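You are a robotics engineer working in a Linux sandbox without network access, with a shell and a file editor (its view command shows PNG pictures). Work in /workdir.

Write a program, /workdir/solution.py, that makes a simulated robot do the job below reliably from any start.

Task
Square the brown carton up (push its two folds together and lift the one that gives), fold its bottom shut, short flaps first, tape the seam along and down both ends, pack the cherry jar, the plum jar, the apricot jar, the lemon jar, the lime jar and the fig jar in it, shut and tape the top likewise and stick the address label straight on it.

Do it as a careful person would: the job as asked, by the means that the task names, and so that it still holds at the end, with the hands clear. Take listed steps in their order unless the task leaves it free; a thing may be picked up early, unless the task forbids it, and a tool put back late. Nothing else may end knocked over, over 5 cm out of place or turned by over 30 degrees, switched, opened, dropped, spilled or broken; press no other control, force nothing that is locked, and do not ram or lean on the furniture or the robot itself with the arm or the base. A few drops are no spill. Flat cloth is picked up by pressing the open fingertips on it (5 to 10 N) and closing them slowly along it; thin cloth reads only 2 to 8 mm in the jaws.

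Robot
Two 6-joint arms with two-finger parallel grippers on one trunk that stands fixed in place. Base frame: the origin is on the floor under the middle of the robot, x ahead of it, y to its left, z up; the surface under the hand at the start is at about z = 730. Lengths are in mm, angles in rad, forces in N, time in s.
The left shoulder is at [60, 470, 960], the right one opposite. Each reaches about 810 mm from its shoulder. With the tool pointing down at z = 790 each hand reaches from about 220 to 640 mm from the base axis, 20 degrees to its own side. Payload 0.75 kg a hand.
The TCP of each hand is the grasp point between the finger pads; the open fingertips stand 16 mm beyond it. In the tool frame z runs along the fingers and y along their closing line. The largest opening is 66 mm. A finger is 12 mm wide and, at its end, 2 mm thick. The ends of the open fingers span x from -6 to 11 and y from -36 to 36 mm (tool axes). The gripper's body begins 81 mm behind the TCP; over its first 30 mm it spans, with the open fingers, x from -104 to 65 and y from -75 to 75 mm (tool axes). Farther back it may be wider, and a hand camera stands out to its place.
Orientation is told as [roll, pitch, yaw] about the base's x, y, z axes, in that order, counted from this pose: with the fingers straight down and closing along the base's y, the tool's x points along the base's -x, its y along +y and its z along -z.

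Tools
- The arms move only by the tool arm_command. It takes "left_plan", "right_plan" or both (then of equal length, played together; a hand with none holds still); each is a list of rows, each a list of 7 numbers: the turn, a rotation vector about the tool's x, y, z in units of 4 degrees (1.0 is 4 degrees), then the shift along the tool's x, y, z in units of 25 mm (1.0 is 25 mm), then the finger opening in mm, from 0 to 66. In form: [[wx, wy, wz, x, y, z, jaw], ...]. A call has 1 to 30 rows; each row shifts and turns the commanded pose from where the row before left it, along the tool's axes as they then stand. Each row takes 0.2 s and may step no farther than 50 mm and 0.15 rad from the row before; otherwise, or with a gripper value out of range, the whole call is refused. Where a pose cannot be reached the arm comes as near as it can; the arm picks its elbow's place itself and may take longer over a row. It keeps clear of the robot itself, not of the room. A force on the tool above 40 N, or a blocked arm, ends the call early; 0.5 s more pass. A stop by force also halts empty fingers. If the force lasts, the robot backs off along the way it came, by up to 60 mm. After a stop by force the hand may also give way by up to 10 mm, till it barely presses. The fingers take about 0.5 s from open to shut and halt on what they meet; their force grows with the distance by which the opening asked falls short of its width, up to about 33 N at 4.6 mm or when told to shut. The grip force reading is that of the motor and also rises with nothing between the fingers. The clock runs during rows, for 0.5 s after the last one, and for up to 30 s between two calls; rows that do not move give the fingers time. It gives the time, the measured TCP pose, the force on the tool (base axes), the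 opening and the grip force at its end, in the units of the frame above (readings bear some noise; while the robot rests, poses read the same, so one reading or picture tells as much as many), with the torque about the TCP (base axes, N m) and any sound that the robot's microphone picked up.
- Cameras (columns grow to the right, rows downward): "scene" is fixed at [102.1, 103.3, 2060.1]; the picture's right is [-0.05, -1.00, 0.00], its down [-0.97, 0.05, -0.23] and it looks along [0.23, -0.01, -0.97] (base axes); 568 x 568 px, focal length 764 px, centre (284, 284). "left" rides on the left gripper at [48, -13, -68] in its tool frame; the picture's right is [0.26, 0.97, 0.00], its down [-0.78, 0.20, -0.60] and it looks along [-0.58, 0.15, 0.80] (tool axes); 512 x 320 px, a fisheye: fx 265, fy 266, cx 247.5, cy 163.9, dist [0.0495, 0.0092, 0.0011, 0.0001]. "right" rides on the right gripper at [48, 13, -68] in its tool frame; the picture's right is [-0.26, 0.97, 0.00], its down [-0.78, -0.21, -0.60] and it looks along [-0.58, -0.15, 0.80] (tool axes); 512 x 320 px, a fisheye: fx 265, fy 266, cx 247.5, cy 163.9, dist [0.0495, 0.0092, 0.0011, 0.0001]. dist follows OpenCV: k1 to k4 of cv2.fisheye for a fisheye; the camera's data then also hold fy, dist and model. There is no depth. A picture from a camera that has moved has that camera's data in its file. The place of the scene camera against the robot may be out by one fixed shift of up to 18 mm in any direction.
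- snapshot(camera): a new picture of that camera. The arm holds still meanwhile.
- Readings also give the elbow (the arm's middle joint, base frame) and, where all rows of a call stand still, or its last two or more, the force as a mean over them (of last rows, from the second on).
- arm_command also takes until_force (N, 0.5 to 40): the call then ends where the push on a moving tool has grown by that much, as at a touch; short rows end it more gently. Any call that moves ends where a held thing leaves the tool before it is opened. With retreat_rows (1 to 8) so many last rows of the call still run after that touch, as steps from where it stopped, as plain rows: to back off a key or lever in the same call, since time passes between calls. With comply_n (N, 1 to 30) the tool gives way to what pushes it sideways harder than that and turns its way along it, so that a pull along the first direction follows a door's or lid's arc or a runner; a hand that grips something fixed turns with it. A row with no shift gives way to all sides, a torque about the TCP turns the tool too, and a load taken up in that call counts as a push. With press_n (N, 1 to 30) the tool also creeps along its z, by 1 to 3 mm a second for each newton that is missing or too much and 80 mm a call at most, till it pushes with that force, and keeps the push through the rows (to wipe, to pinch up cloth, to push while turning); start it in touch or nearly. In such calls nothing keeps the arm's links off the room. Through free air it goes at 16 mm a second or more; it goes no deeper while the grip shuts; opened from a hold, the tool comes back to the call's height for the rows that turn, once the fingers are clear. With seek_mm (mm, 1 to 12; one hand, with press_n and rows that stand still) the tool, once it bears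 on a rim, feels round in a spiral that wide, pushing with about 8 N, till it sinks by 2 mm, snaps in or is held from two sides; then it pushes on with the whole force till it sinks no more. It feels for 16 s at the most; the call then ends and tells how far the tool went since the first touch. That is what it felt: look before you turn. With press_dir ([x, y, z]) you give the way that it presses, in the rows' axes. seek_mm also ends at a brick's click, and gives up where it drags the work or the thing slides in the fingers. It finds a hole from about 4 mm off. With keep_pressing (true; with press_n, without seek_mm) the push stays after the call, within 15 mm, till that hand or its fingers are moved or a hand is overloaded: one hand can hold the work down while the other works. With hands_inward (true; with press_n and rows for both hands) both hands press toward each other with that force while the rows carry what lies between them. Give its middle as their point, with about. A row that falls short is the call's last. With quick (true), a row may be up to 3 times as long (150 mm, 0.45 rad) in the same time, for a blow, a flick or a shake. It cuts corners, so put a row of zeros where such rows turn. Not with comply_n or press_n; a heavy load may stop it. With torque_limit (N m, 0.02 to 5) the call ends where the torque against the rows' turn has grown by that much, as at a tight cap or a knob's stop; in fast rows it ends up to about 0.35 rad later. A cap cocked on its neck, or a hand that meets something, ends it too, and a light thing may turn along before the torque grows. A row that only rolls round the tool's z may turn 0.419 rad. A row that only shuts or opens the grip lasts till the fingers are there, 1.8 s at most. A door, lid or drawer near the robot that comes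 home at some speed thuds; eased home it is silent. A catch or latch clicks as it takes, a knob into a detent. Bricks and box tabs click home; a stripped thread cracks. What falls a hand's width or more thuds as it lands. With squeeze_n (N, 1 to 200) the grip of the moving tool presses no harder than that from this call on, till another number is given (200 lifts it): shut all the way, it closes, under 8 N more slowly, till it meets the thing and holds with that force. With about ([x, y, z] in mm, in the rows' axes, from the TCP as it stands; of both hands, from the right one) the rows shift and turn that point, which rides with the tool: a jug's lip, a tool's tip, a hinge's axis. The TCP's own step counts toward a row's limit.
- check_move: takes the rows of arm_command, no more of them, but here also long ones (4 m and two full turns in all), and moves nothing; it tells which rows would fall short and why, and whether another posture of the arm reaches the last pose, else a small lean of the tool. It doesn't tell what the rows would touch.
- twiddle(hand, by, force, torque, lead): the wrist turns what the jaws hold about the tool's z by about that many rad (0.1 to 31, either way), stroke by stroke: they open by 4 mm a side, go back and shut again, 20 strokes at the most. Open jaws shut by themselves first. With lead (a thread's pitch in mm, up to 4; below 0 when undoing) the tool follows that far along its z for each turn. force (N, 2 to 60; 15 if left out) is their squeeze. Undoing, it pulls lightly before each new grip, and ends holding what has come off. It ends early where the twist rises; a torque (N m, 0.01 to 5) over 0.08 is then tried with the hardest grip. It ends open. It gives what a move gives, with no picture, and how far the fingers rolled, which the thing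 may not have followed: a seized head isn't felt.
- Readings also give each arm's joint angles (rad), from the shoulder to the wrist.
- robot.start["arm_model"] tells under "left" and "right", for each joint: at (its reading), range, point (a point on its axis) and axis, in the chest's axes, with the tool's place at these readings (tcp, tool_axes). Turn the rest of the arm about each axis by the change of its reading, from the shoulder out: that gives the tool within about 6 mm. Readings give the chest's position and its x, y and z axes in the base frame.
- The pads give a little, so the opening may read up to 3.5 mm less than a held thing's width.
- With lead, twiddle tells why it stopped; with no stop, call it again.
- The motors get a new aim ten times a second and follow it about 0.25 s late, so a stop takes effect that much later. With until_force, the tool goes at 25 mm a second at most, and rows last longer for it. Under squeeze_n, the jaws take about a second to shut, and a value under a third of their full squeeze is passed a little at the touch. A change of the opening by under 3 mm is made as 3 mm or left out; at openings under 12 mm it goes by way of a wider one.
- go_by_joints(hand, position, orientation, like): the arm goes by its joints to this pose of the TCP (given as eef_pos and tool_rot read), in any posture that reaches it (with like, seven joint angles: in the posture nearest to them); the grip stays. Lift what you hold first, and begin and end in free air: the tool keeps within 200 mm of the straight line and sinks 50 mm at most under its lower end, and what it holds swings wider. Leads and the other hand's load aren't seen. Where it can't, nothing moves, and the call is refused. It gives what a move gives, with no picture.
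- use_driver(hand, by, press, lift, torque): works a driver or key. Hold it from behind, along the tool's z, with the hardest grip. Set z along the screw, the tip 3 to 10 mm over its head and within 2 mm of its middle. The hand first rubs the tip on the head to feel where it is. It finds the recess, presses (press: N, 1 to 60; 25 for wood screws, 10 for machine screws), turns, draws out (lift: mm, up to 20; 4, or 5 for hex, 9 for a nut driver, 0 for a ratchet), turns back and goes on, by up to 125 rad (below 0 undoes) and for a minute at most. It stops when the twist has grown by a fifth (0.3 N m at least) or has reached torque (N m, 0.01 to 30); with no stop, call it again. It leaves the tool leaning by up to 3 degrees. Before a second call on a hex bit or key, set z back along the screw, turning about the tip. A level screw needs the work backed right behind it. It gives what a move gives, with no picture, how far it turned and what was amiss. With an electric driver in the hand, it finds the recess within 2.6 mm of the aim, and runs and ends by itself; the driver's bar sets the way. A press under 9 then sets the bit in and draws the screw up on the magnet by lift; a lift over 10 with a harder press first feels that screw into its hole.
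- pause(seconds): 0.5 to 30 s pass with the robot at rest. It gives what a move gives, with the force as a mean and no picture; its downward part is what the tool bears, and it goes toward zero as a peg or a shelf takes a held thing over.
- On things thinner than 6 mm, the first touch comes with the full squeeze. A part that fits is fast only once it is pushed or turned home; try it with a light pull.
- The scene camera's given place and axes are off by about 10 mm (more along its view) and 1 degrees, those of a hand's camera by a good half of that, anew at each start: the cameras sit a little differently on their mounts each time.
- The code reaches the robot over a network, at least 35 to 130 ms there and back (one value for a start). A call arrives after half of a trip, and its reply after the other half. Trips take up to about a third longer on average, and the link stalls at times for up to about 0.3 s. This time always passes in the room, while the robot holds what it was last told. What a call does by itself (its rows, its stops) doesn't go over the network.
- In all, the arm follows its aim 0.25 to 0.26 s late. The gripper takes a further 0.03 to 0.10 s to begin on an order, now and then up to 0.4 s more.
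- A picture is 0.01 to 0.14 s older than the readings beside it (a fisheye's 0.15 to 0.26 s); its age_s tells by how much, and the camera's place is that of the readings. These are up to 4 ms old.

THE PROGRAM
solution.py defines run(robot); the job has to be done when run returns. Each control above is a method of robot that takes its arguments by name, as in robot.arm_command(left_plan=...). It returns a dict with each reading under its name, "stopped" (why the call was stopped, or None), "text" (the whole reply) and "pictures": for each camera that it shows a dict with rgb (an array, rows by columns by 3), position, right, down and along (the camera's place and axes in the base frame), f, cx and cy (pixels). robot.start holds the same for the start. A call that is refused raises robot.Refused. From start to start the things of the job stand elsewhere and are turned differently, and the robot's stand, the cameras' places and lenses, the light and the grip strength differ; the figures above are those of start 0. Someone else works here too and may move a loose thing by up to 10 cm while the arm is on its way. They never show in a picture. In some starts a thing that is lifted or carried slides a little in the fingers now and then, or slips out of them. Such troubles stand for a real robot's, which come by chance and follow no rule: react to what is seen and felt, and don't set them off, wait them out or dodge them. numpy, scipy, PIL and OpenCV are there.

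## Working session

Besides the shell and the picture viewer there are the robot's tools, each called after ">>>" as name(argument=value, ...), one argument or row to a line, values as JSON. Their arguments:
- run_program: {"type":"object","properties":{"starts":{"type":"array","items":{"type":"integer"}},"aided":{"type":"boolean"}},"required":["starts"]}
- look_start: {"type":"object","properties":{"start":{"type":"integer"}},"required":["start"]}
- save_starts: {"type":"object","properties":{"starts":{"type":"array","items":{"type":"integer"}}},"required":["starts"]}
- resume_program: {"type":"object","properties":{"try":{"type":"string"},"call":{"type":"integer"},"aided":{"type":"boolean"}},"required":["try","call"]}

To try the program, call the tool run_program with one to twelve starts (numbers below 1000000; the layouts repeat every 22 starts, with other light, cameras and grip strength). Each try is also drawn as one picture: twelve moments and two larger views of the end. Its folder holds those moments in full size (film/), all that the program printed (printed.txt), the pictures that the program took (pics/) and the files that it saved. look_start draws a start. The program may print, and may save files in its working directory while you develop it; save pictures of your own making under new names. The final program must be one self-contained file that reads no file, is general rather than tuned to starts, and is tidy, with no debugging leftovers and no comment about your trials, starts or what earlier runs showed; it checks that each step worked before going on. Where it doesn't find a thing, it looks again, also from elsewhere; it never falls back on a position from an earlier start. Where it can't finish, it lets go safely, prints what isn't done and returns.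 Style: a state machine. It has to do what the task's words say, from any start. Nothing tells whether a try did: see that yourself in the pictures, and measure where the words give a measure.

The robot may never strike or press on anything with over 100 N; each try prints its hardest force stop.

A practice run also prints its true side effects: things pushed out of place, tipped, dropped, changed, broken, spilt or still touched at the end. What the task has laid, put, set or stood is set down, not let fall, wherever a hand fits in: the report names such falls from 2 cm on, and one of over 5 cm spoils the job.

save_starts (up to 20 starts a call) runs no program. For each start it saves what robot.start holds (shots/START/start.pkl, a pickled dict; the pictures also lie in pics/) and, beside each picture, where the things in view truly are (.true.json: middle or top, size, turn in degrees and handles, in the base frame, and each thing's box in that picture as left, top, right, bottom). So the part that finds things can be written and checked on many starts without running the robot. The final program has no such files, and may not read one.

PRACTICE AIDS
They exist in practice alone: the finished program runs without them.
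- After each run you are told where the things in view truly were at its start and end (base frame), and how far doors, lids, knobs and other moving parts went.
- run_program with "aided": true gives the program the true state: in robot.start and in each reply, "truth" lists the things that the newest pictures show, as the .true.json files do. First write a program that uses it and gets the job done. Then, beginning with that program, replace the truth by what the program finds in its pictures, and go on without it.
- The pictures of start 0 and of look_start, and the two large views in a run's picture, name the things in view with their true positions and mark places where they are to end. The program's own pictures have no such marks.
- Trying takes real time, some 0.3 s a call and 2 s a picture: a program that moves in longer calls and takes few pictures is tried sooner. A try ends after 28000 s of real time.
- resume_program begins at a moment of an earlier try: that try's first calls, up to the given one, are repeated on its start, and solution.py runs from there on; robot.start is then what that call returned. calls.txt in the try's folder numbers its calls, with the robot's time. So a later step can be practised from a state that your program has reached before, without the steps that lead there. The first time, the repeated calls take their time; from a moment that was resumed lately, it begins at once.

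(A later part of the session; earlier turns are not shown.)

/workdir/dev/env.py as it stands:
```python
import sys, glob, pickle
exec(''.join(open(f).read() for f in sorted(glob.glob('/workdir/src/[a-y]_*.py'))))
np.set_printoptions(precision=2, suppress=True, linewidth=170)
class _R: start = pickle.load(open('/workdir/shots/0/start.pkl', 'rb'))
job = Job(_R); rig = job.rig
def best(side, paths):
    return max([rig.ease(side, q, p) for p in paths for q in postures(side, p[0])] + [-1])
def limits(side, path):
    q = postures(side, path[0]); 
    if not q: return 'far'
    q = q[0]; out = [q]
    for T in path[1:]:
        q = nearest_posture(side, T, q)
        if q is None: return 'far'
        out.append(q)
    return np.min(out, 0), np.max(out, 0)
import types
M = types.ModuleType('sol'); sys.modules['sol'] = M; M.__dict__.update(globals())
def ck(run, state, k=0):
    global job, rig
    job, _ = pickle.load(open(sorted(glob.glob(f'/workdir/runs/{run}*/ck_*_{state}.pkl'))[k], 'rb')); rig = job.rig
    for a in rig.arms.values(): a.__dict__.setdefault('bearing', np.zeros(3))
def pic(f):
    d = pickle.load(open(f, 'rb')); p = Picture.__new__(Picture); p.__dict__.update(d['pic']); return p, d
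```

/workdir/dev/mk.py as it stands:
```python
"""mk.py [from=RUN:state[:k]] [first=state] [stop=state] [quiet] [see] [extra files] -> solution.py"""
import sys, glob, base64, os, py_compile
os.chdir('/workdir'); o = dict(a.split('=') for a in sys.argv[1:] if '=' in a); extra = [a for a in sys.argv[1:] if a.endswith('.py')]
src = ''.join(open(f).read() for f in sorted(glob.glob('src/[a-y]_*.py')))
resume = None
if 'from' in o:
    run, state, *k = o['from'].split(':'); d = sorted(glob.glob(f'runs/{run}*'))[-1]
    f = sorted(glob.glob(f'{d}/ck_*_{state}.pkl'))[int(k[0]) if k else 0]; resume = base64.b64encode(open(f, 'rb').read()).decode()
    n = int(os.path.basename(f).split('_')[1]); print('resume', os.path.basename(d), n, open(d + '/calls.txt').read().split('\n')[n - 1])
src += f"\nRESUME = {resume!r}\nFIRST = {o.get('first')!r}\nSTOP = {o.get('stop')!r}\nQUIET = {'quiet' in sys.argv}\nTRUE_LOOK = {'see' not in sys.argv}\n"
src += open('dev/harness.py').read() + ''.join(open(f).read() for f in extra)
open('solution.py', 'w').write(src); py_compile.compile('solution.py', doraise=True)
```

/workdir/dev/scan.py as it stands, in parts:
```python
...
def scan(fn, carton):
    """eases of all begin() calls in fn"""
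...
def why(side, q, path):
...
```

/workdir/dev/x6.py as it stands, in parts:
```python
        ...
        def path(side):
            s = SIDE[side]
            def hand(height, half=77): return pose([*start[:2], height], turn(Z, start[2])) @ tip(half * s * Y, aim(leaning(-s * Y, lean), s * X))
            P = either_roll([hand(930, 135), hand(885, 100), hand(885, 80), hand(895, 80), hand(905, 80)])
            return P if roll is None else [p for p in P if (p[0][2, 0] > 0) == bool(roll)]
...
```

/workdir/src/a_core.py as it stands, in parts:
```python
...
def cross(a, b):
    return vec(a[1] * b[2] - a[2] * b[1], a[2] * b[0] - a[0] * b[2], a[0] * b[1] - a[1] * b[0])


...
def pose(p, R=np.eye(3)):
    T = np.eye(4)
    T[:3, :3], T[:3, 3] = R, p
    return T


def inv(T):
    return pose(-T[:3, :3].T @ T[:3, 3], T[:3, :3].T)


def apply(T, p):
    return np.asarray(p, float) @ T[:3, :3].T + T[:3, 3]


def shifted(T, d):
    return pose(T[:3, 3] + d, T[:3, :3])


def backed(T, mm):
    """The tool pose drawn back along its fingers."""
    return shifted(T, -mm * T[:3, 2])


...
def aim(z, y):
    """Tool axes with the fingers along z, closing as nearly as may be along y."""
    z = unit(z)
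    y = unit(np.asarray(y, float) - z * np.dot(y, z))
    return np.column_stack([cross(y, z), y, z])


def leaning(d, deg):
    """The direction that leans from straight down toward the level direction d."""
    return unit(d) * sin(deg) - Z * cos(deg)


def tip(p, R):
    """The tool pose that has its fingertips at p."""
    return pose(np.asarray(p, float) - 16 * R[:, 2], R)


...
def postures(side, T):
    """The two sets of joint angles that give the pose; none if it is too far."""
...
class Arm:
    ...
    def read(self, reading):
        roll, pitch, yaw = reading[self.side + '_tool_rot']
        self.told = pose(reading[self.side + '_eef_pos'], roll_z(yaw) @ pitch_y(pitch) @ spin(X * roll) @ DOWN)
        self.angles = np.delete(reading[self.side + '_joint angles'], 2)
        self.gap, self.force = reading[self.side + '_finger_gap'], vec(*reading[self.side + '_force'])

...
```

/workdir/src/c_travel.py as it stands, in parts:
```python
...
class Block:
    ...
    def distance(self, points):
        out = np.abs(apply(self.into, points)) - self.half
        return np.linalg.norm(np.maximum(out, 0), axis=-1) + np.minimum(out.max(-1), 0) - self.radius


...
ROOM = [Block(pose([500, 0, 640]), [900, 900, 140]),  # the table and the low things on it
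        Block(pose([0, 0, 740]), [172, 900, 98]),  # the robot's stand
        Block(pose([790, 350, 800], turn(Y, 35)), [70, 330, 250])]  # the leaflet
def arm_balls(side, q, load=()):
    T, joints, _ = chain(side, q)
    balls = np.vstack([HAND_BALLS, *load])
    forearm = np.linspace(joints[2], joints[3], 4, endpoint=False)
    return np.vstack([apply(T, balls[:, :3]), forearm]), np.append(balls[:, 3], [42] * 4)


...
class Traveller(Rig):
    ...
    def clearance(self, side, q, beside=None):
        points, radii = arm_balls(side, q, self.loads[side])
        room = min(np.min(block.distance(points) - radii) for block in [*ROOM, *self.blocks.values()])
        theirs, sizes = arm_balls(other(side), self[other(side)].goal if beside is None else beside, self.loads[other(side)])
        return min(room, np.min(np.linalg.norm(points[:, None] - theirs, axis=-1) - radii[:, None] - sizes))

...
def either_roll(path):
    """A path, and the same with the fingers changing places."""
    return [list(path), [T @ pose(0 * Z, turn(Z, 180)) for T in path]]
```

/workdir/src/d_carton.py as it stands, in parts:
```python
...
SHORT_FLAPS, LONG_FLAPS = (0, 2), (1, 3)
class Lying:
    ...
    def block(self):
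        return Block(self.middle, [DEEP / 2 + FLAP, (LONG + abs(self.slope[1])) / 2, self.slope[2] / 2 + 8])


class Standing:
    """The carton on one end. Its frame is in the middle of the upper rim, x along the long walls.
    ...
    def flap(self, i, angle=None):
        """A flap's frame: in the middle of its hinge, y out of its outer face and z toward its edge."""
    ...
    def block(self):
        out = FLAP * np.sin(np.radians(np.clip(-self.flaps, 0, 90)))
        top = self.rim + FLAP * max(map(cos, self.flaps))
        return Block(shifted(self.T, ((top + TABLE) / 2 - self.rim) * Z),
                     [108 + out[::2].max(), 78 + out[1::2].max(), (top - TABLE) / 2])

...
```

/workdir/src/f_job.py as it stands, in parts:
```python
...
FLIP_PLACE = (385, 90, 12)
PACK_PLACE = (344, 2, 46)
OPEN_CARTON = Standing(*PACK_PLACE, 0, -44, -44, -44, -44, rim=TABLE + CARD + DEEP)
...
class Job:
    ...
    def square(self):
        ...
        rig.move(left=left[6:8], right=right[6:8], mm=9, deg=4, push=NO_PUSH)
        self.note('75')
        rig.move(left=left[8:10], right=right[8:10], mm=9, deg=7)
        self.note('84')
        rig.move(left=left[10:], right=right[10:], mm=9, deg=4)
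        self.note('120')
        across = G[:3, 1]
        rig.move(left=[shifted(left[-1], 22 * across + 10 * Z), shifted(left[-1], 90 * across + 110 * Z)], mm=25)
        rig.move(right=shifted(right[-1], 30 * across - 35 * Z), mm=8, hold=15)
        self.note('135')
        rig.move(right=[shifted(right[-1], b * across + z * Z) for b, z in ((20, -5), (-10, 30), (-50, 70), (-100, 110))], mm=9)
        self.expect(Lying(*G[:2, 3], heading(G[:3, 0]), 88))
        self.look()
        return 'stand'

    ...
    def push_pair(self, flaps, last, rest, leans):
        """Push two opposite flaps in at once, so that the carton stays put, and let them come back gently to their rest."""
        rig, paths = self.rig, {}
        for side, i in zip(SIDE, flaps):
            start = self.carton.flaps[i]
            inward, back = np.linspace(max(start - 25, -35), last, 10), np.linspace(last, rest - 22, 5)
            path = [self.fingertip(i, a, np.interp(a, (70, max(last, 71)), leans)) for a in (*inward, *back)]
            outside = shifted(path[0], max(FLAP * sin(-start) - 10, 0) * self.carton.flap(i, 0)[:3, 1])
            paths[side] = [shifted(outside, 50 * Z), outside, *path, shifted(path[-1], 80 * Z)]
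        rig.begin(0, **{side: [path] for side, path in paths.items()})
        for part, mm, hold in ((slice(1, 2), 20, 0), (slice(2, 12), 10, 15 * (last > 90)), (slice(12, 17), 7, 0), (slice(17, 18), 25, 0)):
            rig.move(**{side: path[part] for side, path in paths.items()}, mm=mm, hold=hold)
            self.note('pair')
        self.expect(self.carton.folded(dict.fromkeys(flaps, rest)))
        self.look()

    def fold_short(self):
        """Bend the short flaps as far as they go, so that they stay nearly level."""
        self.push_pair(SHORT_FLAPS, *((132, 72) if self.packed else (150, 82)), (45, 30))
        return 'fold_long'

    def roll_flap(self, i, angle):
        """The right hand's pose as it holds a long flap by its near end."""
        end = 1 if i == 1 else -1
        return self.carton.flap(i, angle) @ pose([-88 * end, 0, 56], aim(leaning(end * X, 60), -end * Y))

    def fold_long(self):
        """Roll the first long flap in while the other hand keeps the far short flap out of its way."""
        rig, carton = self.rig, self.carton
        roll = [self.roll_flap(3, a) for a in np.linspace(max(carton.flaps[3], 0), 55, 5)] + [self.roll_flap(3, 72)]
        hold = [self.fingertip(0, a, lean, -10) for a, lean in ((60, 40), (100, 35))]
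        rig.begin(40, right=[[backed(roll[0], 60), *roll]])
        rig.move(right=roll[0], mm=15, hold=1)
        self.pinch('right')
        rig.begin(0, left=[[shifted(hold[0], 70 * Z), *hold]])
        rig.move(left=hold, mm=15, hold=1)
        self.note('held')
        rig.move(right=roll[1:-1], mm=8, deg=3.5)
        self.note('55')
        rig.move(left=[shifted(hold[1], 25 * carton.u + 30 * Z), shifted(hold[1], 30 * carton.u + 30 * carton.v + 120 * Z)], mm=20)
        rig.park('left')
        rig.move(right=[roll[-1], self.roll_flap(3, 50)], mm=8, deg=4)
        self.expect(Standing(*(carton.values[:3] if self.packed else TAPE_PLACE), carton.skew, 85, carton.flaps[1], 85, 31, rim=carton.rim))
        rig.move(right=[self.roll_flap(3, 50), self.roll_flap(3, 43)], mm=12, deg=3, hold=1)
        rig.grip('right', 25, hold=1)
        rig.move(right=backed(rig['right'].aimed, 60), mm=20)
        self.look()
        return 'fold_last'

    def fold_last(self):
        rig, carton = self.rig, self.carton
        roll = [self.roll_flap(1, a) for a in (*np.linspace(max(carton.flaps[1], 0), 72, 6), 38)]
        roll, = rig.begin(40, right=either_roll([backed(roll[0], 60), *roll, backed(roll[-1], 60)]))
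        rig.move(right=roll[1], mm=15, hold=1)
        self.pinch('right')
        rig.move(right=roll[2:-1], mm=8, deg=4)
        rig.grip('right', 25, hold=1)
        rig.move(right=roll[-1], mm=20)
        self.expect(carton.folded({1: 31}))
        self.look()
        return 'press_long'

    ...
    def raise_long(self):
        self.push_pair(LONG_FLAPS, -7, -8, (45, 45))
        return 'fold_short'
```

>>> resume_program(
  try="079_start0",
  call=579,
  aided=true,
)

```text
start 0: the program ran to its end; ended at 1126 s after 64 calls; force stops 0; side effects: pc carton back top is still touched; pc carton front top is still touched; picture: runs/080_start0/film.png
truly, at the start (base frame, mm): cherry jar middle [352.0, -91.0, 753.0], turned 42.0 degrees; brown carton inside top [357.0, 255.0, 808.0], turned -90.0 degrees; plum jar middle [296.0, -181.0, 753.0], turned 144.0 degrees; apricot jar middle [512.0, -121.0, 753.0], turned -179.0 degrees; lemon jar middle [577.0, 97.0, 753.0], turned -28.0 degrees; lime jar middle [504.0, -38.0, 753.0], turned -81.0 degrees; fig jar middle [438.0, -191.0, 753.0], turned 176.0 degrees; address label middle [624.0, -114.0, 805.0], turned -76.0 degrees; brown carton back wall middle [406.0, 105.0, 741.0], turned to 178.0 degrees (shut 90.0, open 0.0); brown carton back bottom flap middle [312.0, 105.0, 741.0], turned to 0.0 degrees (shut 90.0, open 0.0); brown carton right wall middle [406.0, 75.0, 734.0], turned to 2.0 degrees (shut 90.0, open 0.0); brown carton right bottom flap middle [316.0, 75.0, 734.0], turned to -0.0 degrees (shut 90.0, open 0.0); brown carton back top flap middle [500.0, 105.0, 741.0], turned to 0.0 degrees (shut 90.0, open 0.0); brown carton left wall middle [407.0, 285.0,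 738.0], turned to 2.0 degrees (shut 90.0, open 0.0); brown carton front bottom flap middle [313.0, 255.0, 732.0], turned to 0.0 degrees (shut 90.0, open 0.0); brown carton left bottom flap middle [317.0, 285.0, 738.0], turned to 0.0 degrees (shut 90.0, open 0.0)
truly, at the end (base frame, mm): brown carton middle [316.0, 22.0, 787.0], turned 52.0 degrees; cherry jar middle [354.0, -5.0, 756.0], turned 117.0 degrees; brown carton inside top [377.0, -25.0, 738.0], turned 52.0 degrees; plum jar middle [397.0, -39.0, 756.0], turned -22.0 degrees; lemon jar middle [437.0, 5.0, 760.0], turned 69.0 degrees; address label middle [624.0, -114.0, 805.0], turned -76.0 degrees; brown carton back top flap middle [434.0, -69.0, 881.0], turned to 6.6 degrees (shut 90.0, open 0.0); brown carton front top flap middle [317.0, 22.0, 881.0], turned to 1.2 degrees (shut 90.0, open 0.0); brown carton back wall middle [438.0, -72.0, 787.0], turned to 90.3 degrees (shut 90.0, open 0.0); brown carton right top flap middle [420.0, 31.0, 849.0], turned to 74.7 degrees (shut 90.0, open 0.0); brown carton left top flap middle [334.0, -79.0, 846.0], turned to 79.3 degrees (shut 90.0, open 0.0); brown carton front bottom flap middle [346.0, -1.0, 732.0], turned to 90.0 degrees (shut 90.0, open 0.0); brown carton back bottom flap middle [408.0, -48.0, 732.0], turned to 90.0 degrees (shut 90.0, open 0.0); brown carton right wall middle [442.0, 60.0, 787.0], turned to 89.7 degrees (shut 90.0, open 0.0); brown carton left wall middle [311.0, -109.0, 787.0], turned to 89.7 degrees (shut 90.0, open 0.0); brown carton right bottom flap middle [419.0, 30.0, 735.0], turned to 89.7 degrees (shut 90.0, open 0.0)
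truly, parts that move: brown carton back wall turns from 90 (shut) to 0 (open) degrees: 178 at the start, 90.2 to 178 on the way, 90.3 at the end; brown carton back bottom flap turns from 90 (shut) to 0 (open) degrees: 0 at the start, 0 to 90.1 on the way, 90 at the end; brown carton right wall turns from 90 (shut) to 0 (open) degrees: 2 at the start, 2 to 89.8 on the way, 89.7 at the end; brown carton right bottom flap turns from 90 (shut) to 0 (open) degrees: -0 at the start, -0 to 89.9 on the way, 89.7 at the end; brown carton back top flap turns from 90 (shut) to 0 (open) degrees: 0 at the start, -85.3 to 7.2 on the way, 6.6 at the end; brown carton left wall turns from 90 (shut) to 0 (open) degrees: 2 at the start, 2 to 89.8 on the way, 89.7 at the end; brown carton front bottom flap turns from 90 (shut) to 0 (open) degrees: 0 at the start, 0 to 90.2 on the way, 90 at the end; brown carton left bottom flap turns from 90 (shut) to 0 (open) degrees: 0 at the start, 0 to 89.9 on the way, 89.7 at the end
raise_long @579
  [1000] pair L e[-3,-1,-1] 1d F[0,-1,2] g0 R e[1,0,2] 0d F[-1,-2,2] g0 S[344,-4,42,0,-43,-40,-46,-42] t[-0.0,-0.0,843.38]
  [1004] pair L e[-2,0,-3] 1d F[-3,7,1] g0 R e[4,-4,0] 1d F[11,3,-1] g0 S[344,-4,42,0,-43,-3,-46,-8] t[-0.0,-0.0,843.38]
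  [1005] pair L e[-2,-2,0] 1d F[2,-5,-2] g0 R e[1,0,3] 0d F[-7,-3,0] g0 S[344,-4,42,0,-43,-19,-46,-24] t[-0.0,-0.0,843.38]
  [1007] pair L e[-1,-1,0] 0d F[0,1,-4] g0 R e[1,-1,2] 0d F[-1,0,-4] g0 S[344,-4,42,0,-43,-19,-46,-25] t[-0.0,0.0,843.11]
  [1011] look S[343,-4,42,0,-43,-19,-46,-25] t[-0.0,0.0,843.38]
fold_short @589
  [1020] pair L e[1,-3,-7] 1d F[4,-1,2] g0 R e[2,-2,0] 1d F[0,1,2] g0 S[344,-4,42,0,-43,-19,-46,-25] t[-0.0,-0.0,843.42]
  [1028] pair L e[-3,-5,-2] 1d F[1,-2,3] g0 R e[11,5,12] 3d F[3,2,5] g0 S[355,7,42,0,130,-19,136,-25] t[-0.0,-0.0,843.4]
  [1032] pair L e[2,-2,-9] 1d F[-1,0,-3] g0 R e[3,-2,1] 0d F[2,4,-3] g0 S[355,7,42,0,75,-19,79,-25] t[0.0,0.0,843.12]
  [1033] pair L e[3,-1,-9] 1d F[-1,1,-4] g0 R e[1,1,2] 1d F[1,0,-3] g0 S[355,7,42,0,75,-19,79,-25] t[0.0,0.0,843.12]
  [1037] look S[355,7,42,0,72,-19,79,-25] t[-0.0,-0.0,843.38]
fold_long @600
  [1052] pinched R e[4,-2,-2] 0d F[-1,-2,1] g0 S[355,7,42,0,75,-19,79,-36] t[0.0,0.0,843.14]
  [1060] held L e[1,0,8] 1d F[2,-1,3] g0 R e[5,-1,-1] 0d F[-2,-1,2] g0 S[356,8,42,0,100,-19,79,-36] t[-0.0,-0.0,843.17]
  [1064] 55 L e[-1,-1,6] 1d F[0,-1,4] g0 R e[3,1,-2] 1d F[0,-5,3] g0 S[355,8,42,0,102,-19,79,-36] t[-0.0,-0.0,843.21]
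  [1086] look S[355,8,42,0,85,-19,85,-36] t[-0.0,-0.0,843.33]
fold_last @621
  [1098] pinched R e[2,2,1] 0d F[-1,-5,1] g0 S[355,9,41,0,75,-29,79,-36] t[0.0,-0.0,843.28]
  [1112] look S[356,9,41,0,85,-29,85,-36] t[-0.0,0.0,843.33]
press_long @636
  [1121] pair L e[2,1,2] 0d F[0,0,3] g0 R e[-3,1,0] 0d F[-4,-4,2] g0 S[356,9,41,0,75,-29,79,-36] t[-0.0,0.0,843.37]
  note: ['stopped in row 20 (right hand): the arm was blocked (hand on something outside); the commanded pose is now the measured one']
TROUBLE a move was cut short: stopped in row 20 (right hand): the arm was blocked (hand on something outside); the commanded pose is now the measured one [1370, 1318, 404, 428]
  [1126] at L e[0,0,0] 0d F[-1,-1,-2] g0 R e[0,0,1] 0d F[-1,-3,0] g0 S[379,-21,52,0,75,2,79,7] t[-0.0,0.0,843.37]
```

```bash
cd /workdir; python3 - <<'E'
p='src/f_job.py'; s=open(p).read()
s=s.replace("self.push_pair(LONG_FLAPS, -7, -8, (45, 45))","self.push_pair(LONG_FLAPS, 12, -8, (45, 45))")
s=s.replace("((132, 72) if self.packed","((128, 74) if self.packed")
s=s.replace("np.linspace(max(carton.flaps[3], 0), 55, 5)]","np.linspace(min(carton.flaps[3] + 8, max(carton.flaps[3], 0)), 55, 5)]")
s=s.replace("(*np.linspace(max(carton.flaps[1], 0), 72, 6), 38)]","(*np.linspace(carton.flaps[1], 72, 6), 38)]")
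open(p,'w').write(s)
E
python3 dev/mk.py from=079:raise_long stop=fetch_label
```

```text
resume 079_start0 579 579 990.8 s snapshot
```

>>> resume_program(
  try="079_start0",
  call=579,
  aided=true,
)

```text
start 0: the program ran to its end; ended at 1071 s after 36 calls; force stops 0; side effects: pc carton back top is still touched; picture: runs/081_start0/film.png
truly, at the start (base frame, mm): cherry jar middle [352.0, -91.0, 753.0], turned 42.0 degrees; brown carton inside top [357.0, 255.0, 808.0], turned -90.0 degrees; plum jar middle [296.0, -181.0, 753.0], turned 144.0 degrees; apricot jar middle [512.0, -121.0, 753.0], turned -179.0 degrees; lemon jar middle [577.0, 97.0, 753.0], turned -28.0 degrees; lime jar middle [504.0, -38.0, 753.0], turned -81.0 degrees; fig jar middle [438.0, -191.0, 753.0], turned 176.0 degrees; address label middle [624.0, -114.0, 805.0], turned -76.0 degrees; brown carton back wall middle [406.0, 105.0, 741.0], turned to 178.0 degrees (shut 90.0, open 0.0); brown carton back bottom flap middle [312.0, 105.0, 741.0], turned to 0.0 degrees (shut 90.0, open 0.0); brown carton right wall middle [406.0, 75.0, 734.0], turned to 2.0 degrees (shut 90.0, open 0.0); brown carton right bottom flap middle [316.0, 75.0, 734.0], turned to -0.0 degrees (shut 90.0, open 0.0); brown carton back top flap middle [500.0, 105.0, 741.0], turned to 0.0 degrees (shut 90.0, open 0.0); brown carton left wall middle [407.0, 285.0, 738.0], turned to 2.0 degrees (shut 90.0, open 0.0); brown carton front bottom flap middle [313.0, 255.0, 732.0], turned to 0.0 degrees (shut 90.0, open 0.0); brown carton left bottom flap middle [317.0, 285.0, 738.0], turned to 0.0 degrees (shut 90.0, open 0.0)
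truly, at the end (base frame, mm): brown carton middle [296.0, 55.0, 787.0], turned 38.0 degrees; cherry jar middle [326.0, 20.0, 756.0], turned 104.0 degrees; brown carton inside top [344.0, -6.0, 738.0], turned 38.0 degrees; plum jar middle [364.0, -20.0, 756.0], turned -36.0 degrees; apricot jar middle [376.0, 56.0, 760.0], turned -171.0 degrees; lemon jar middle [413.0, 11.0, 760.0], turned 58.0 degrees; address label middle [624.0, -114.0, 805.0], turned -76.0 degrees; brown carton left top flap middle [291.0, -45.0, 842.0], turned to 85.8 degrees (shut 90.0, open 0.0); brown carton back top flap middle [377.0, -37.0, 864.0], turned to 56.4 degrees (shut 90.0, open 0.0); brown carton left wall middle [263.0, -70.0, 787.0], turned to 87.4 degrees (shut 90.0, open 0.0); brown carton back wall middle [397.0, -62.0, 787.0], turned to 92.6 degrees (shut 90.0, open 0.0); brown carton front top flap middle [296.0, 55.0, 881.0], turned to -0.7 degrees (shut 90.0, open 0.0); brown carton right top flap middle [401.0, 38.0, 835.0], turned to 96.0 degrees (shut 90.0, open 0.0); brown carton back bottom flap middle [373.0, -32.0, 732.0], turned to 90.0 degrees (shut 90.0, open 0.0); brown carton front bottom flap middle [320.0, 25.0, 732.0], turned to 90.0 degrees (shut 90.0, open 0.0); brown carton right bottom flap middle [401.0, 38.0, 735.0], turned to 89.7 degrees (shut 90.0, open 0.0)
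truly, parts that move: brown carton back wall turns from 90 (shut) to 0 (open) degrees: 178 at the start, 90.3 to 178 on the way, 92.6 at the end; brown carton back bottom flap turns from 90 (shut) to 0 (open) degrees: 0 at the start, 0 to 90 on the way, 90 at the end; brown carton right wall turns from 90 (shut) to 0 (open) degrees: 2 at the start, 2 to 89.7 on the way, 87.3 at the end; brown carton right bottom flap turns from 90 (shut) to 0 (open) degrees: -0 at the start, -0 to 89.7 on the way, 89.7 at the end; brown carton back top flap turns from 90 (shut) to 0 (open) degrees: 0 at the start, -42.3 to 56.4 on the way, 56.4 at the end; brown carton left wall turns from 90 (shut) to 0 (open) degrees: 2 at the start, 2 to 89.7 on the way, 87.4 at the end; brown carton front bottom flap turns from 90 (shut) to 0 (open) degrees: 0 at the start, 0 to 90.1 on the way, 90 at the end; brown carton left bottom flap turns from 90 (shut) to 0 (open) degrees: 0 at the start, 0 to 89.7 on the way, 89.7 at the end
raise_long @579
  [1000] pair L e[1,1,1] 1d F[0,-1,1] g0 R e[0,-1,4] 0d F[2,1,2] g0 S[344,-4,42,0,-43,-40,-46,-42] t[-0.0,-0.0,843.38]
  [1004] pair L e[1,0,1] 1d F[-4,6,2] g0 R e[4,-2,1] 0d F[10,4,-1] g0 S[344,-4,42,0,-43,17,-46,11] t[-0.0,0.0,843.11]
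  [1006] pair L e[0,-1,1] 0d F[3,-5,-2] g0 R e[2,1,3] 0d F[-7,-3,0] g0 S[344,-4,42,0,-43,1,-46,-6] t[-0.0,-0.0,843.38]
  [1008] pair L e[1,-2,2] 0d F[1,-1,-4] g0 R e[1,0,0] 0d F[0,0,-2] g0 S[344,-4,42,0,-43,1,-46,-6] t[-0.0,0.0,843.11]
  [1012] look S[343,-4,42,0,-43,1,-46,-6] t[-0.0,0.0,843.38]
fold_short @589
  [1020] pair L e[3,1,0] 1d F[3,-1,2] g0 R e[2,-2,0] 1d F[-1,1,2] g0 S[343,-4,42,0,-43,1,-46,-6] t[-0.0,0.01,843.44]
  [1029] pair L e[-3,-3,0] 1d F[-2,1,3] g0 R e[9,5,8] 2d F[0,-2,3] g0 S[348,1,42,0,131,1,129,-6] t[-0.0,-0.0,843.41]
  [1033] pair L e[2,0,-4] 1d F[-1,-1,-2] g0 R e[3,0,3] 1d F[2,4,-2] g0 S[348,1,42,0,75,0,74,-7] t[-0.0,-0.0,843.13]
  [1034] pair L e[3,1,-4] 1d F[-1,1,-4] g0 R e[0,2,7] 1d F[1,-1,-3] g0 S[348,1,42,0,75,0,74,-7] t[-0.0,-0.0,843.13]
  [1038] look S[348,1,42,0,74,0,74,-7] t[-0.0,-0.0,843.38]
fold_long @600
  [1051] pinched R e[5,1,2] 1d F[-4,-4,1] g2 S[348,1,42,0,75,0,74,-2] t[-0.0,-0.0,843.34]
  [1060] held L e[0,1,11] 1d F[5,1,14] g0 R e[5,1,2] 1d F[-3,-3,2] g2 S[349,1,42,0,96,0,74,-1] t[-0.0,-0.0,843.19]
  [1064] 55 L e[1,1,11] 1d F[3,4,15] g0 R e[14,-7,19] 7d F[-4,-27,22] g14 S[345,5,39,3,96,0,77,24] t[-0.0,0.0,843.29]
  note: ["right hand out of reach, approached as far as the arm can: row 3 (row 3: the arm would meet the robot's body; short by 4.0 mm and 0.052 rad)"]
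TROUBLE a move was cut short: out of reach [1348, 404, 428]
  [1071] at R e[-1,-1,0] 0d F[-1,0,5] g2 S[348,0,38,3,96,-1,86,56] t[-0.0,0.0,843.33]
```

```bash
cd /workdir; cat > dev/g8.py <<'E'
exec(open('/workdir/dev/scan.py').read())
def wh(side,path):
    return [why(side,q,path) for q in postures(side,path[0])]
def rf(i,a,lean,end,u=88):
    return job.carton.flap(i, a) @ pose([-u * end, 0, 56], aim(leaning(end * X, lean), -end * Y))
for place in ((344,2,46),(348,1,42)):
    job.carton=Standing(*place,0,72,-8,72,-8,rim=845); print(place)
    for side,i,end in (('right',3,-1),('left',1,-1),('right',1,1)):
      for lean in (70,60,50):
        roll=[rf(i,a,lean,end) for a in np.linspace(-5,72,8)]
        print(' ',side,i,lean,[wh(side,P) for P in either_roll([backed(roll[0],60),*roll])])
E
timeout 200 python3 dev/g8.py
```

```text
(344, 2, 46)
  right 3 70 [['q3=0.06 stand=0.06', 'q5=-1.60 stand=0.06'], ['q3=0.06 q5=-1.60 stand=0.06', 'stand=0.06']]
  right 3 60 [['q3=0.06 stand=0.13', 'q5=-0.09 stand=0.13'], ['q3=0.06 q5=-0.09 stand=0.13', 'stand=0.13']]
  right 3 50 [['q3=0.10 bend=-0.02 stand=0.13', 'q5=-0.04 bend=-0.02 stand=0.13'], ['q3=0.10 q5=-0.04 bend=-0.02 stand=0.12', 'bend=-0.02 stand=0.12']]
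  left 1 70 [['q1=-0.08 q4=0.14', 'q1=-0.08 q4=-0.23'], ['q1=-0.08 q4=0.14', 'q1=-0.08 q4=-0.23']]
  left 1 60 [['far', 'far'], ['far', 'far']]
  left 1 50 [['far', 'far'], ['far', 'far']]
  right 1 70 [['q3=-0.12 stand=-0.08', 'q5=-1.37 stand=-0.08'], ['q3=-0.12 q5=-1.37 stand=0.12', 'stand=0.12']]
  right 1 60 [['q3=-0.43 stand=-0.02', 'q5=-1.47 stand=-0.02'], ['q3=-0.43 q5=-1.47 stand=0.26', 'stand=0.26']]
  right 1 50 [['q3=-0.74 stand=0.06', 'q5=-1.61 stand=0.06'], ['q3=-0.74 q5=-1.61', '']]
(348, 1, 42)
  right 3 70 [['q3=0.24 stand=0.06', 'q5=-0.03 stand=0.06'], ['q3=0.24 q5=-0.03 stand=0.06', 'stand=0.06']]
  right 3 60 [['stand=0.13', 'q5=0.06 stand=0.13'], ['q5=0.06 stand=0.11', 'stand=0.11']]
  right 3 50 [['bend=0.17 stand=0.11', 'bend=0.17 stand=0.11'], ['bend=0.17 stand=0.11', 'bend=0.17 stand=0.11']]
  left 1 70 [['far', 'far'], ['far', 'far']]
  left 1 60 [['far', 'far'], ['far', 'far']]
  left 1 50 [['far', 'far'], ['far', 'far']]
  right 1 70 [['q3=0.01 stand=-0.08', 'q5=-1.34 stand=-0.08'], ['q3=0.01 q5=-1.34 stand=0.11', 'stand=0.11']]
  right 1 60 [['q3=-0.30 stand=-0.02', 'q5=-1.44 stand=-0.02'], ['q3=-0.30 q5=-1.44 stand=0.23', 'stand=0.23']]
  right 1 50 [['q3=-0.61 stand=0.05', 'q5=-1.57 stand=0.05'], ['q3=-0.61 q5=-1.57', '']]
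```

```bash
cd /workdir; python3 - <<'E'
p='src/f_job.py'; s=open(p).read()
s=s.replace("PACK_PLACE = (344, 2, 46)","PACK_PLACE = (344, 2, 44)")
s=s.replace("self.push_pair(LONG_FLAPS, 12, -8, (45, 45))","self.push_pair(LONG_FLAPS, 8, -8, (45, 45))")
s=s.replace("((128, 74) if self.packed","((138, 80) if self.packed")
s=s.replace("15 * (last > 90)","2")
s=s.replace("right=shifted(right[-1], 30 * across - 35 * Z), mm=8, hold=15)","right=shifted(right[-1], 30 * across - 35 * Z), mm=8, hold=4)")
s=s.replace("55, 5)] + [self.roll_flap(3, 72)]","55, 5)] + [self.roll_flap(3, 63 if self.packed else 72)]")
open(p,'w').write(s)
p='src/c_travel.py'; s=open(p).read()
s=s.replace('''                points, radii = arm_balls(side, q, self.loads[side])
                room = min(np.min(block.distance(points) - radii) for block in ROOM[1:])
''','''                points, radii = arm_balls(side, q - self[side].offset, self.loads[side])
                room = min(np.min(block.distance(points) - radii) for block in ROOM[1:])
''')
open(p,'w').write(s)
E
python3 dev/mk.py from=079:raise_long stop=fetch_label
```

```text
resume 079_start0 579 579 990.8 s snapshot
```

>>> resume_program(
  try="079_start0",
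  call=579,
  aided=true,
)

```text
start 0: the program ran to its end; ended at 1123 s after 60 calls; force stops 0; side effects: pc carton back top is still touched; picture: runs/082_start0/film.png
truly, at the start (base frame, mm): cherry jar middle [352.0, -91.0, 753.0], turned 42.0 degrees; brown carton inside top [357.0, 255.0, 808.0], turned -90.0 degrees; plum jar middle [296.0, -181.0, 753.0], turned 144.0 degrees; apricot jar middle [512.0, -121.0, 753.0], turned -179.0 degrees; lemon jar middle [577.0, 97.0, 753.0], turned -28.0 degrees; lime jar middle [504.0, -38.0, 753.0], turned -81.0 degrees; fig jar middle [438.0, -191.0, 753.0], turned 176.0 degrees; address label middle [624.0, -114.0, 805.0], turned -76.0 degrees; brown carton back wall middle [406.0, 105.0, 741.0], turned to 178.0 degrees (shut 90.0, open 0.0); brown carton back bottom flap middle [312.0, 105.0, 741.0], turned to 0.0 degrees (shut 90.0, open 0.0); brown carton right wall middle [406.0, 75.0, 734.0], turned to 2.0 degrees (shut 90.0, open 0.0); brown carton right bottom flap middle [316.0, 75.0, 734.0], turned to -0.0 degrees (shut 90.0, open 0.0); brown carton back top flap middle [500.0, 105.0, 741.0], turned to 0.0 degrees (shut 90.0, open 0.0); brown carton left wall middle [407.0, 285.0, 738.0], turned to 2.0 degrees (shut 90.0, open 0.0); brown carton front bottom flap middle [313.0, 255.0, 732.0], turned to 0.0 degrees (shut 90.0, open 0.0); brown carton left bottom flap middle [317.0, 285.0, 738.0], turned to 0.0 degrees (shut 90.0, open 0.0)
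truly, at the end (base frame, mm): brown carton middle [311.0, 16.0, 787.0], turned 61.0 degrees; cherry jar middle [353.0, -4.0, 756.0], turned 127.0 degrees; brown carton inside top [378.0, -20.0, 738.0], turned 61.0 degrees; plum jar middle [399.0, -31.0, 756.0], turned -13.0 degrees; address label middle [624.0, -114.0, 805.0], turned -76.0 degrees; brown carton back top flap middle [440.0, -54.0, 881.0], turned to 10.4 degrees (shut 90.0, open 0.0); brown carton front top flap middle [310.0, 17.0, 881.0], turned to -1.4 degrees (shut 90.0, open 0.0); brown carton back wall middle [446.0, -58.0, 787.0], turned to 90.1 degrees (shut 90.0, open 0.0); brown carton left top flap middle [345.0, -82.0, 849.0], turned to 75.0 degrees (shut 90.0, open 0.0); brown carton right top flap middle [412.0, 41.0, 849.0], turned to 75.0 degrees (shut 90.0, open 0.0); brown carton front bottom flap middle [345.0, -2.0, 732.0], turned to 90.0 degrees (shut 90.0, open 0.0); brown carton back bottom flap middle [412.0, -39.0, 732.0], turned to 90.0 degrees (shut 90.0, open 0.0); brown carton right wall middle [430.0, 73.0, 787.0], turned to 89.9 degrees (shut 90.0, open 0.0); brown carton left wall middle [327.0, -114.0, 787.0], turned to 89.9 degrees (shut 90.0, open 0.0); brown carton right bottom flap middle [412.0, 40.0, 735.0], turned to 89.7 degrees (shut 90.0, open 0.0); brown carton left bottom flap middle [346.0, -81.0, 735.0], turned to 89.7 degrees (shut 90.0, open 0.0)
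truly, parts that move: brown carton back wall turns from 90 (shut) to 0 (open) degrees: 178 at the start, 90.1 to 178 on the way, 90.1 at the end; brown carton back bottom flap turns from 90 (shut) to 0 (open) degrees: 0 at the start, 0 to 90 on the way, 90 at the end; brown carton right wall turns from 90 (shut) to 0 (open) degrees: 2 at the start, 2 to 89.9 on the way, 89.9 at the end; brown carton right bottom flap turns from 90 (shut) to 0 (open) degrees: -0 at the start, -0 to 89.7 on the way, 89.7 at the end; brown carton back top flap turns from 90 (shut) to 0 (open) degrees: 0 at the start, -42.3 to 50.5 on the way, 10.4 at the end; brown carton left wall turns from 90 (shut) to 0 (open) degrees: 2 at the start, 2 to 89.9 on the way, 89.9 at the end; brown carton front bottom flap turns from 90 (shut) to 0 (open) degrees: 0 at the start, 0 to 90.1 on the way, 90 at the end; brown carton left bottom flap turns from 90 (shut) to 0 (open) degrees: 0 at the start, 0 to 89.7 on the way, 89.7 at the end
raise_long @579
  [1000] pair L e[-3,-1,0] 1d F[0,0,2] g0 R e[2,0,3] 1d F[2,1,2] g0 S[344,-4,42,0,-43,-40,-46,-42] t[-0.0,-0.0,843.38]
  [1004] pair L e[0,-1,-1] 0d F[-5,6,2] g0 R e[5,-3,1] 0d F[11,3,0] g0 S[343,-4,42,0,-43,14,-46,6] t[-0.0,-0.0,843.26]
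  [1006] pair L e[0,-1,0] 0d F[3,-6,-3] g0 R e[2,0,4] 1d F[-7,-4,0] g0 S[344,-4,42,0,-43,-2,-46,-11] t[-0.0,-0.0,843.38]
  [1008] pair L e[1,-1,1] 0d F[1,0,-3] g0 R e[2,-2,2] 0d F[0,0,-3] g0 S[344,-4,42,0,-43,-2,-46,-11] t[-0.0,0.0,843.11]
  [1012] look S[343,-4,42,0,-43,-2,-46,-11] t[-0.0,0.0,843.38]
fold_short @589
  [1021] pair L e[3,-1,-3] 1d F[4,-2,2] g0 R e[4,-4,-1] 1d F[-1,0,1] g0 S[344,-4,42,0,-43,-2,-46,-11] t[-0.0,-0.0,843.42]
  [1027] pair L e[-3,-4,-1] 1d F[2,-3,6] g0 R e[14,6,16] 3d F[4,1,10] g0 S[354,7,42,0,134,-2,136,-11] t[0.0,-0.0,843.39]
  [1030] pair L e[1,0,-5] 1d F[-2,0,-3] g0 R e[3,-3,1] 0d F[3,5,-3] g0 S[354,7,42,0,74,-2,74,-11] t[0.0,0.0,843.12]
  [1032] pair L e[3,-1,-6] 1d F[-1,0,-3] g0 R e[2,-1,4] 1d F[0,0,-3] g0 S[354,7,42,0,71,-2,74,-11] t[0.0,0.0,843.12]
  [1036] look S[354,7,42,0,80,-2,74,-11] t[-0.0,0.0,843.32]
fold_long @599
  [1048] pinched R e[4,0,1] 1d F[-4,-5,1] g2 S[354,6,42,0,71,-2,74,-5] t[-0.0,-0.0,843.35]
  [1057] held L e[5,4,9] 1d F[9,1,18] g0 R e[5,0,1] 0d F[-2,-3,3] g2 S[355,7,42,0,100,-1,74,-5] t[-0.0,0.0,843.17]
  [1062] 55 L e[7,5,8] 1d F[7,5,17] g0 R e[16,-7,18] 8d F[-6,-29,22] g14 S[352,12,40,3,101,0,77,24] t[-0.0,0.01,843.39]
  [1084] look S[346,9,34,3,85,-2,85,14] t[0.0,-0.0,843.33]
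fold_last @619
  [1094] pinched R e[2,0,-1] 0d F[0,-5,1] g2 S[346,8,34,3,92,-1,74,14] t[0.0,-0.0,843.33]
  [1110] look S[356,11,47,3,85,-1,75,14] t[-0.02,0.01,844.4]
press_long @632
  [1119] pair L e[-1,-1,1] 0d F[0,-2,2] g0 R e[0,3,3] 0d F[2,1,2] g0 S[355,9,47,0,75,-1,75,10] t[0.0,0.0,843.33]
  note: ['stopped in row 19 (right hand): the arm was blocked (hand on something outside); the commanded pose is now the measured one']
TROUBLE a move was cut short: stopped in row 19 (right hand): the arm was blocked (hand on something outside); the commanded pose is now the measured one [1370, 1318, 404, 428]
  [1123] at L e[0,1,0] 0d F[-1,1,0] g0 R e[0,0,1] 0d F[-3,-3,-1] g0 S[380,-17,61,0,75,-1,75,10] t[0.0,-0.0,843.35]
```

```bash
cd /workdir; cat > dev/g8.py <<'E'
exec(open('/workdir/dev/scan.py').read())
def wh(side,path):
    return [why(side,q,path) for q in postures(side,path[0])]
def rf(i,a,lean,end):
    return job.carton.flap(i, a) @ tip([-45 * end, 0, 6], aim(leaning(end * X, lean), -end * Y))
for place in ((344,2,44),(354,7,42)):
    job.carton=Standing(*place,0,72,-8,72,-8,rim=845); print(place)
    for side,i,end in (('right',3,-1),):
      for lean in (60,55,50,45):
       for top in (55,63):
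        roll=[rf(i,a,lean,end) for a in np.linspace(-3,top,8)]
        print(' ',side,i,lean,top,[wh(side,P) for P in either_roll([backed(roll[0],60),*roll,backed(roll[-1],70)])], np.round(roll[0][2,0],1))
    inward=-job.carton.u
    for i in (1,3):
      for lean in (20,35):
        P=[tip(apply(job.carton.flap(i,a),[(-30 if i==3 else 30),0,52]),aim(leaning(inward,lean),cross(Z,inward))) for a in (30,60,97)]
        print('  left',i,lean,wh('left',[shifted(P[0],60*Z),*P]), apply(inv(job.carton.T),P[-1][:3,3]))
E
timeout 200 python3 dev/g8.py
```

```text
(344, 2, 44)
  right 3 60 55 [['q3=0.19 stand=-0.01', 'q5=0.01 stand=-0.01'], ['q3=0.19 q5=0.01 stand=0.06', 'stand=0.06']] 0.9
  right 3 60 63 [['q3=0.19 stand=-0.06', 'q5=0.01 stand=-0.06'], ['q3=0.19 q5=0.01 stand=-0.09', 'stand=-0.09']] 0.9
  right 3 55 55 [['q3=0.24 stand=0.06', 'q5=0.07 stand=0.06'], ['q3=0.24 q5=0.07 stand=0.13', 'stand=0.13']] 0.8
  right 3 55 63 [['q3=0.24 stand=-0.09', 'q5=0.07 stand=-0.09'], ['q3=0.24 q5=0.07 stand=-0.04', 'stand=-0.04']] 0.8
  right 3 50 55 [['bend=0.29 stand=0.13', 'q5=0.19 bend=0.29 stand=0.13'], ['q5=0.19 bend=0.29 stand=0.20', 'bend=0.29 stand=0.20']] 0.8
  right 3 50 63 [['bend=0.29 stand=-0.05', 'q5=0.19 bend=0.29 stand=-0.05'], ['q5=0.19 bend=0.29 stand=0.01', 'bend=0.29 stand=0.01']] 0.8
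  right 3 45 55 [['bend=0.09 stand=0.20', 'bend=0.09 stand=0.20'], ['bend=0.09 stand=0.27', 'bend=0.09 stand=0.27']] 0.7
  right 3 45 63 [['bend=0.09 stand=0.01', 'bend=0.09 stand=0.01'], ['bend=0.09 stand=0.06', 'bend=0.09 stand=0.06']] 0.7
  left 1 20 ['', 'q3=0.27'] [35.47 24.39  8.7 ]
  left 1 35 ['', ''] [39.18 24.39  6.77]
  left 3 20 [] [ 35.47 -24.39   8.7 ]
  left 3 35 [] [ 39.18 -24.39   6.77]
(354, 7, 42)
  right 3 60 55 [['q3=0.28 stand=0.03', 'q5=0.06 stand=0.03'], ['q3=0.28 q5=0.06 stand=0.08', 'stand=0.08']] 0.9
  right 3 60 63 [['q3=0.28 stand=-0.00', 'q5=0.06 stand=-0.00'], ['q3=0.28 q5=0.06 stand=-0.02', 'stand=-0.02']] 0.9
  right 3 55 55 [['stand=0.08', 'q5=0.14 stand=0.08'], ['q5=0.14 stand=0.15', 'stand=0.15']] 0.8
  right 3 55 63 [['stand=-0.02', 'q5=0.14 stand=-0.02'], ['q5=0.14 stand=-0.01', 'stand=-0.01']] 0.8
  right 3 50 55 [['stand=0.15', 'stand=0.15'], ['stand=0.22', 'stand=0.22']] 0.8
  right 3 50 63 [['stand=-0.01', 'stand=-0.01'], ['stand=0.04', 'stand=0.04']] 0.8
  right 3 45 55 [['bend=0.14 stand=0.21', 'bend=0.14 stand=0.21'], ['bend=0.14 stand=0.28', 'bend=0.14 stand=0.28']] 0.7
  right 3 45 63 [['bend=0.14 stand=0.03', 'bend=0.14 stand=0.03'], ['bend=0.14 stand=0.09', 'bend=0.14 stand=0.09']] 0.7
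  left 1 20 ['', 'q3=0.26'] [35.47 24.39  8.7 ]
  left 1 35 ['', ''] [39.18 24.39  6.77]
  left 3 20 [] [ 35.47 -24.39   8.7 ]
  left 3 35 [] [ 39.18 -24.39   6.77]
```

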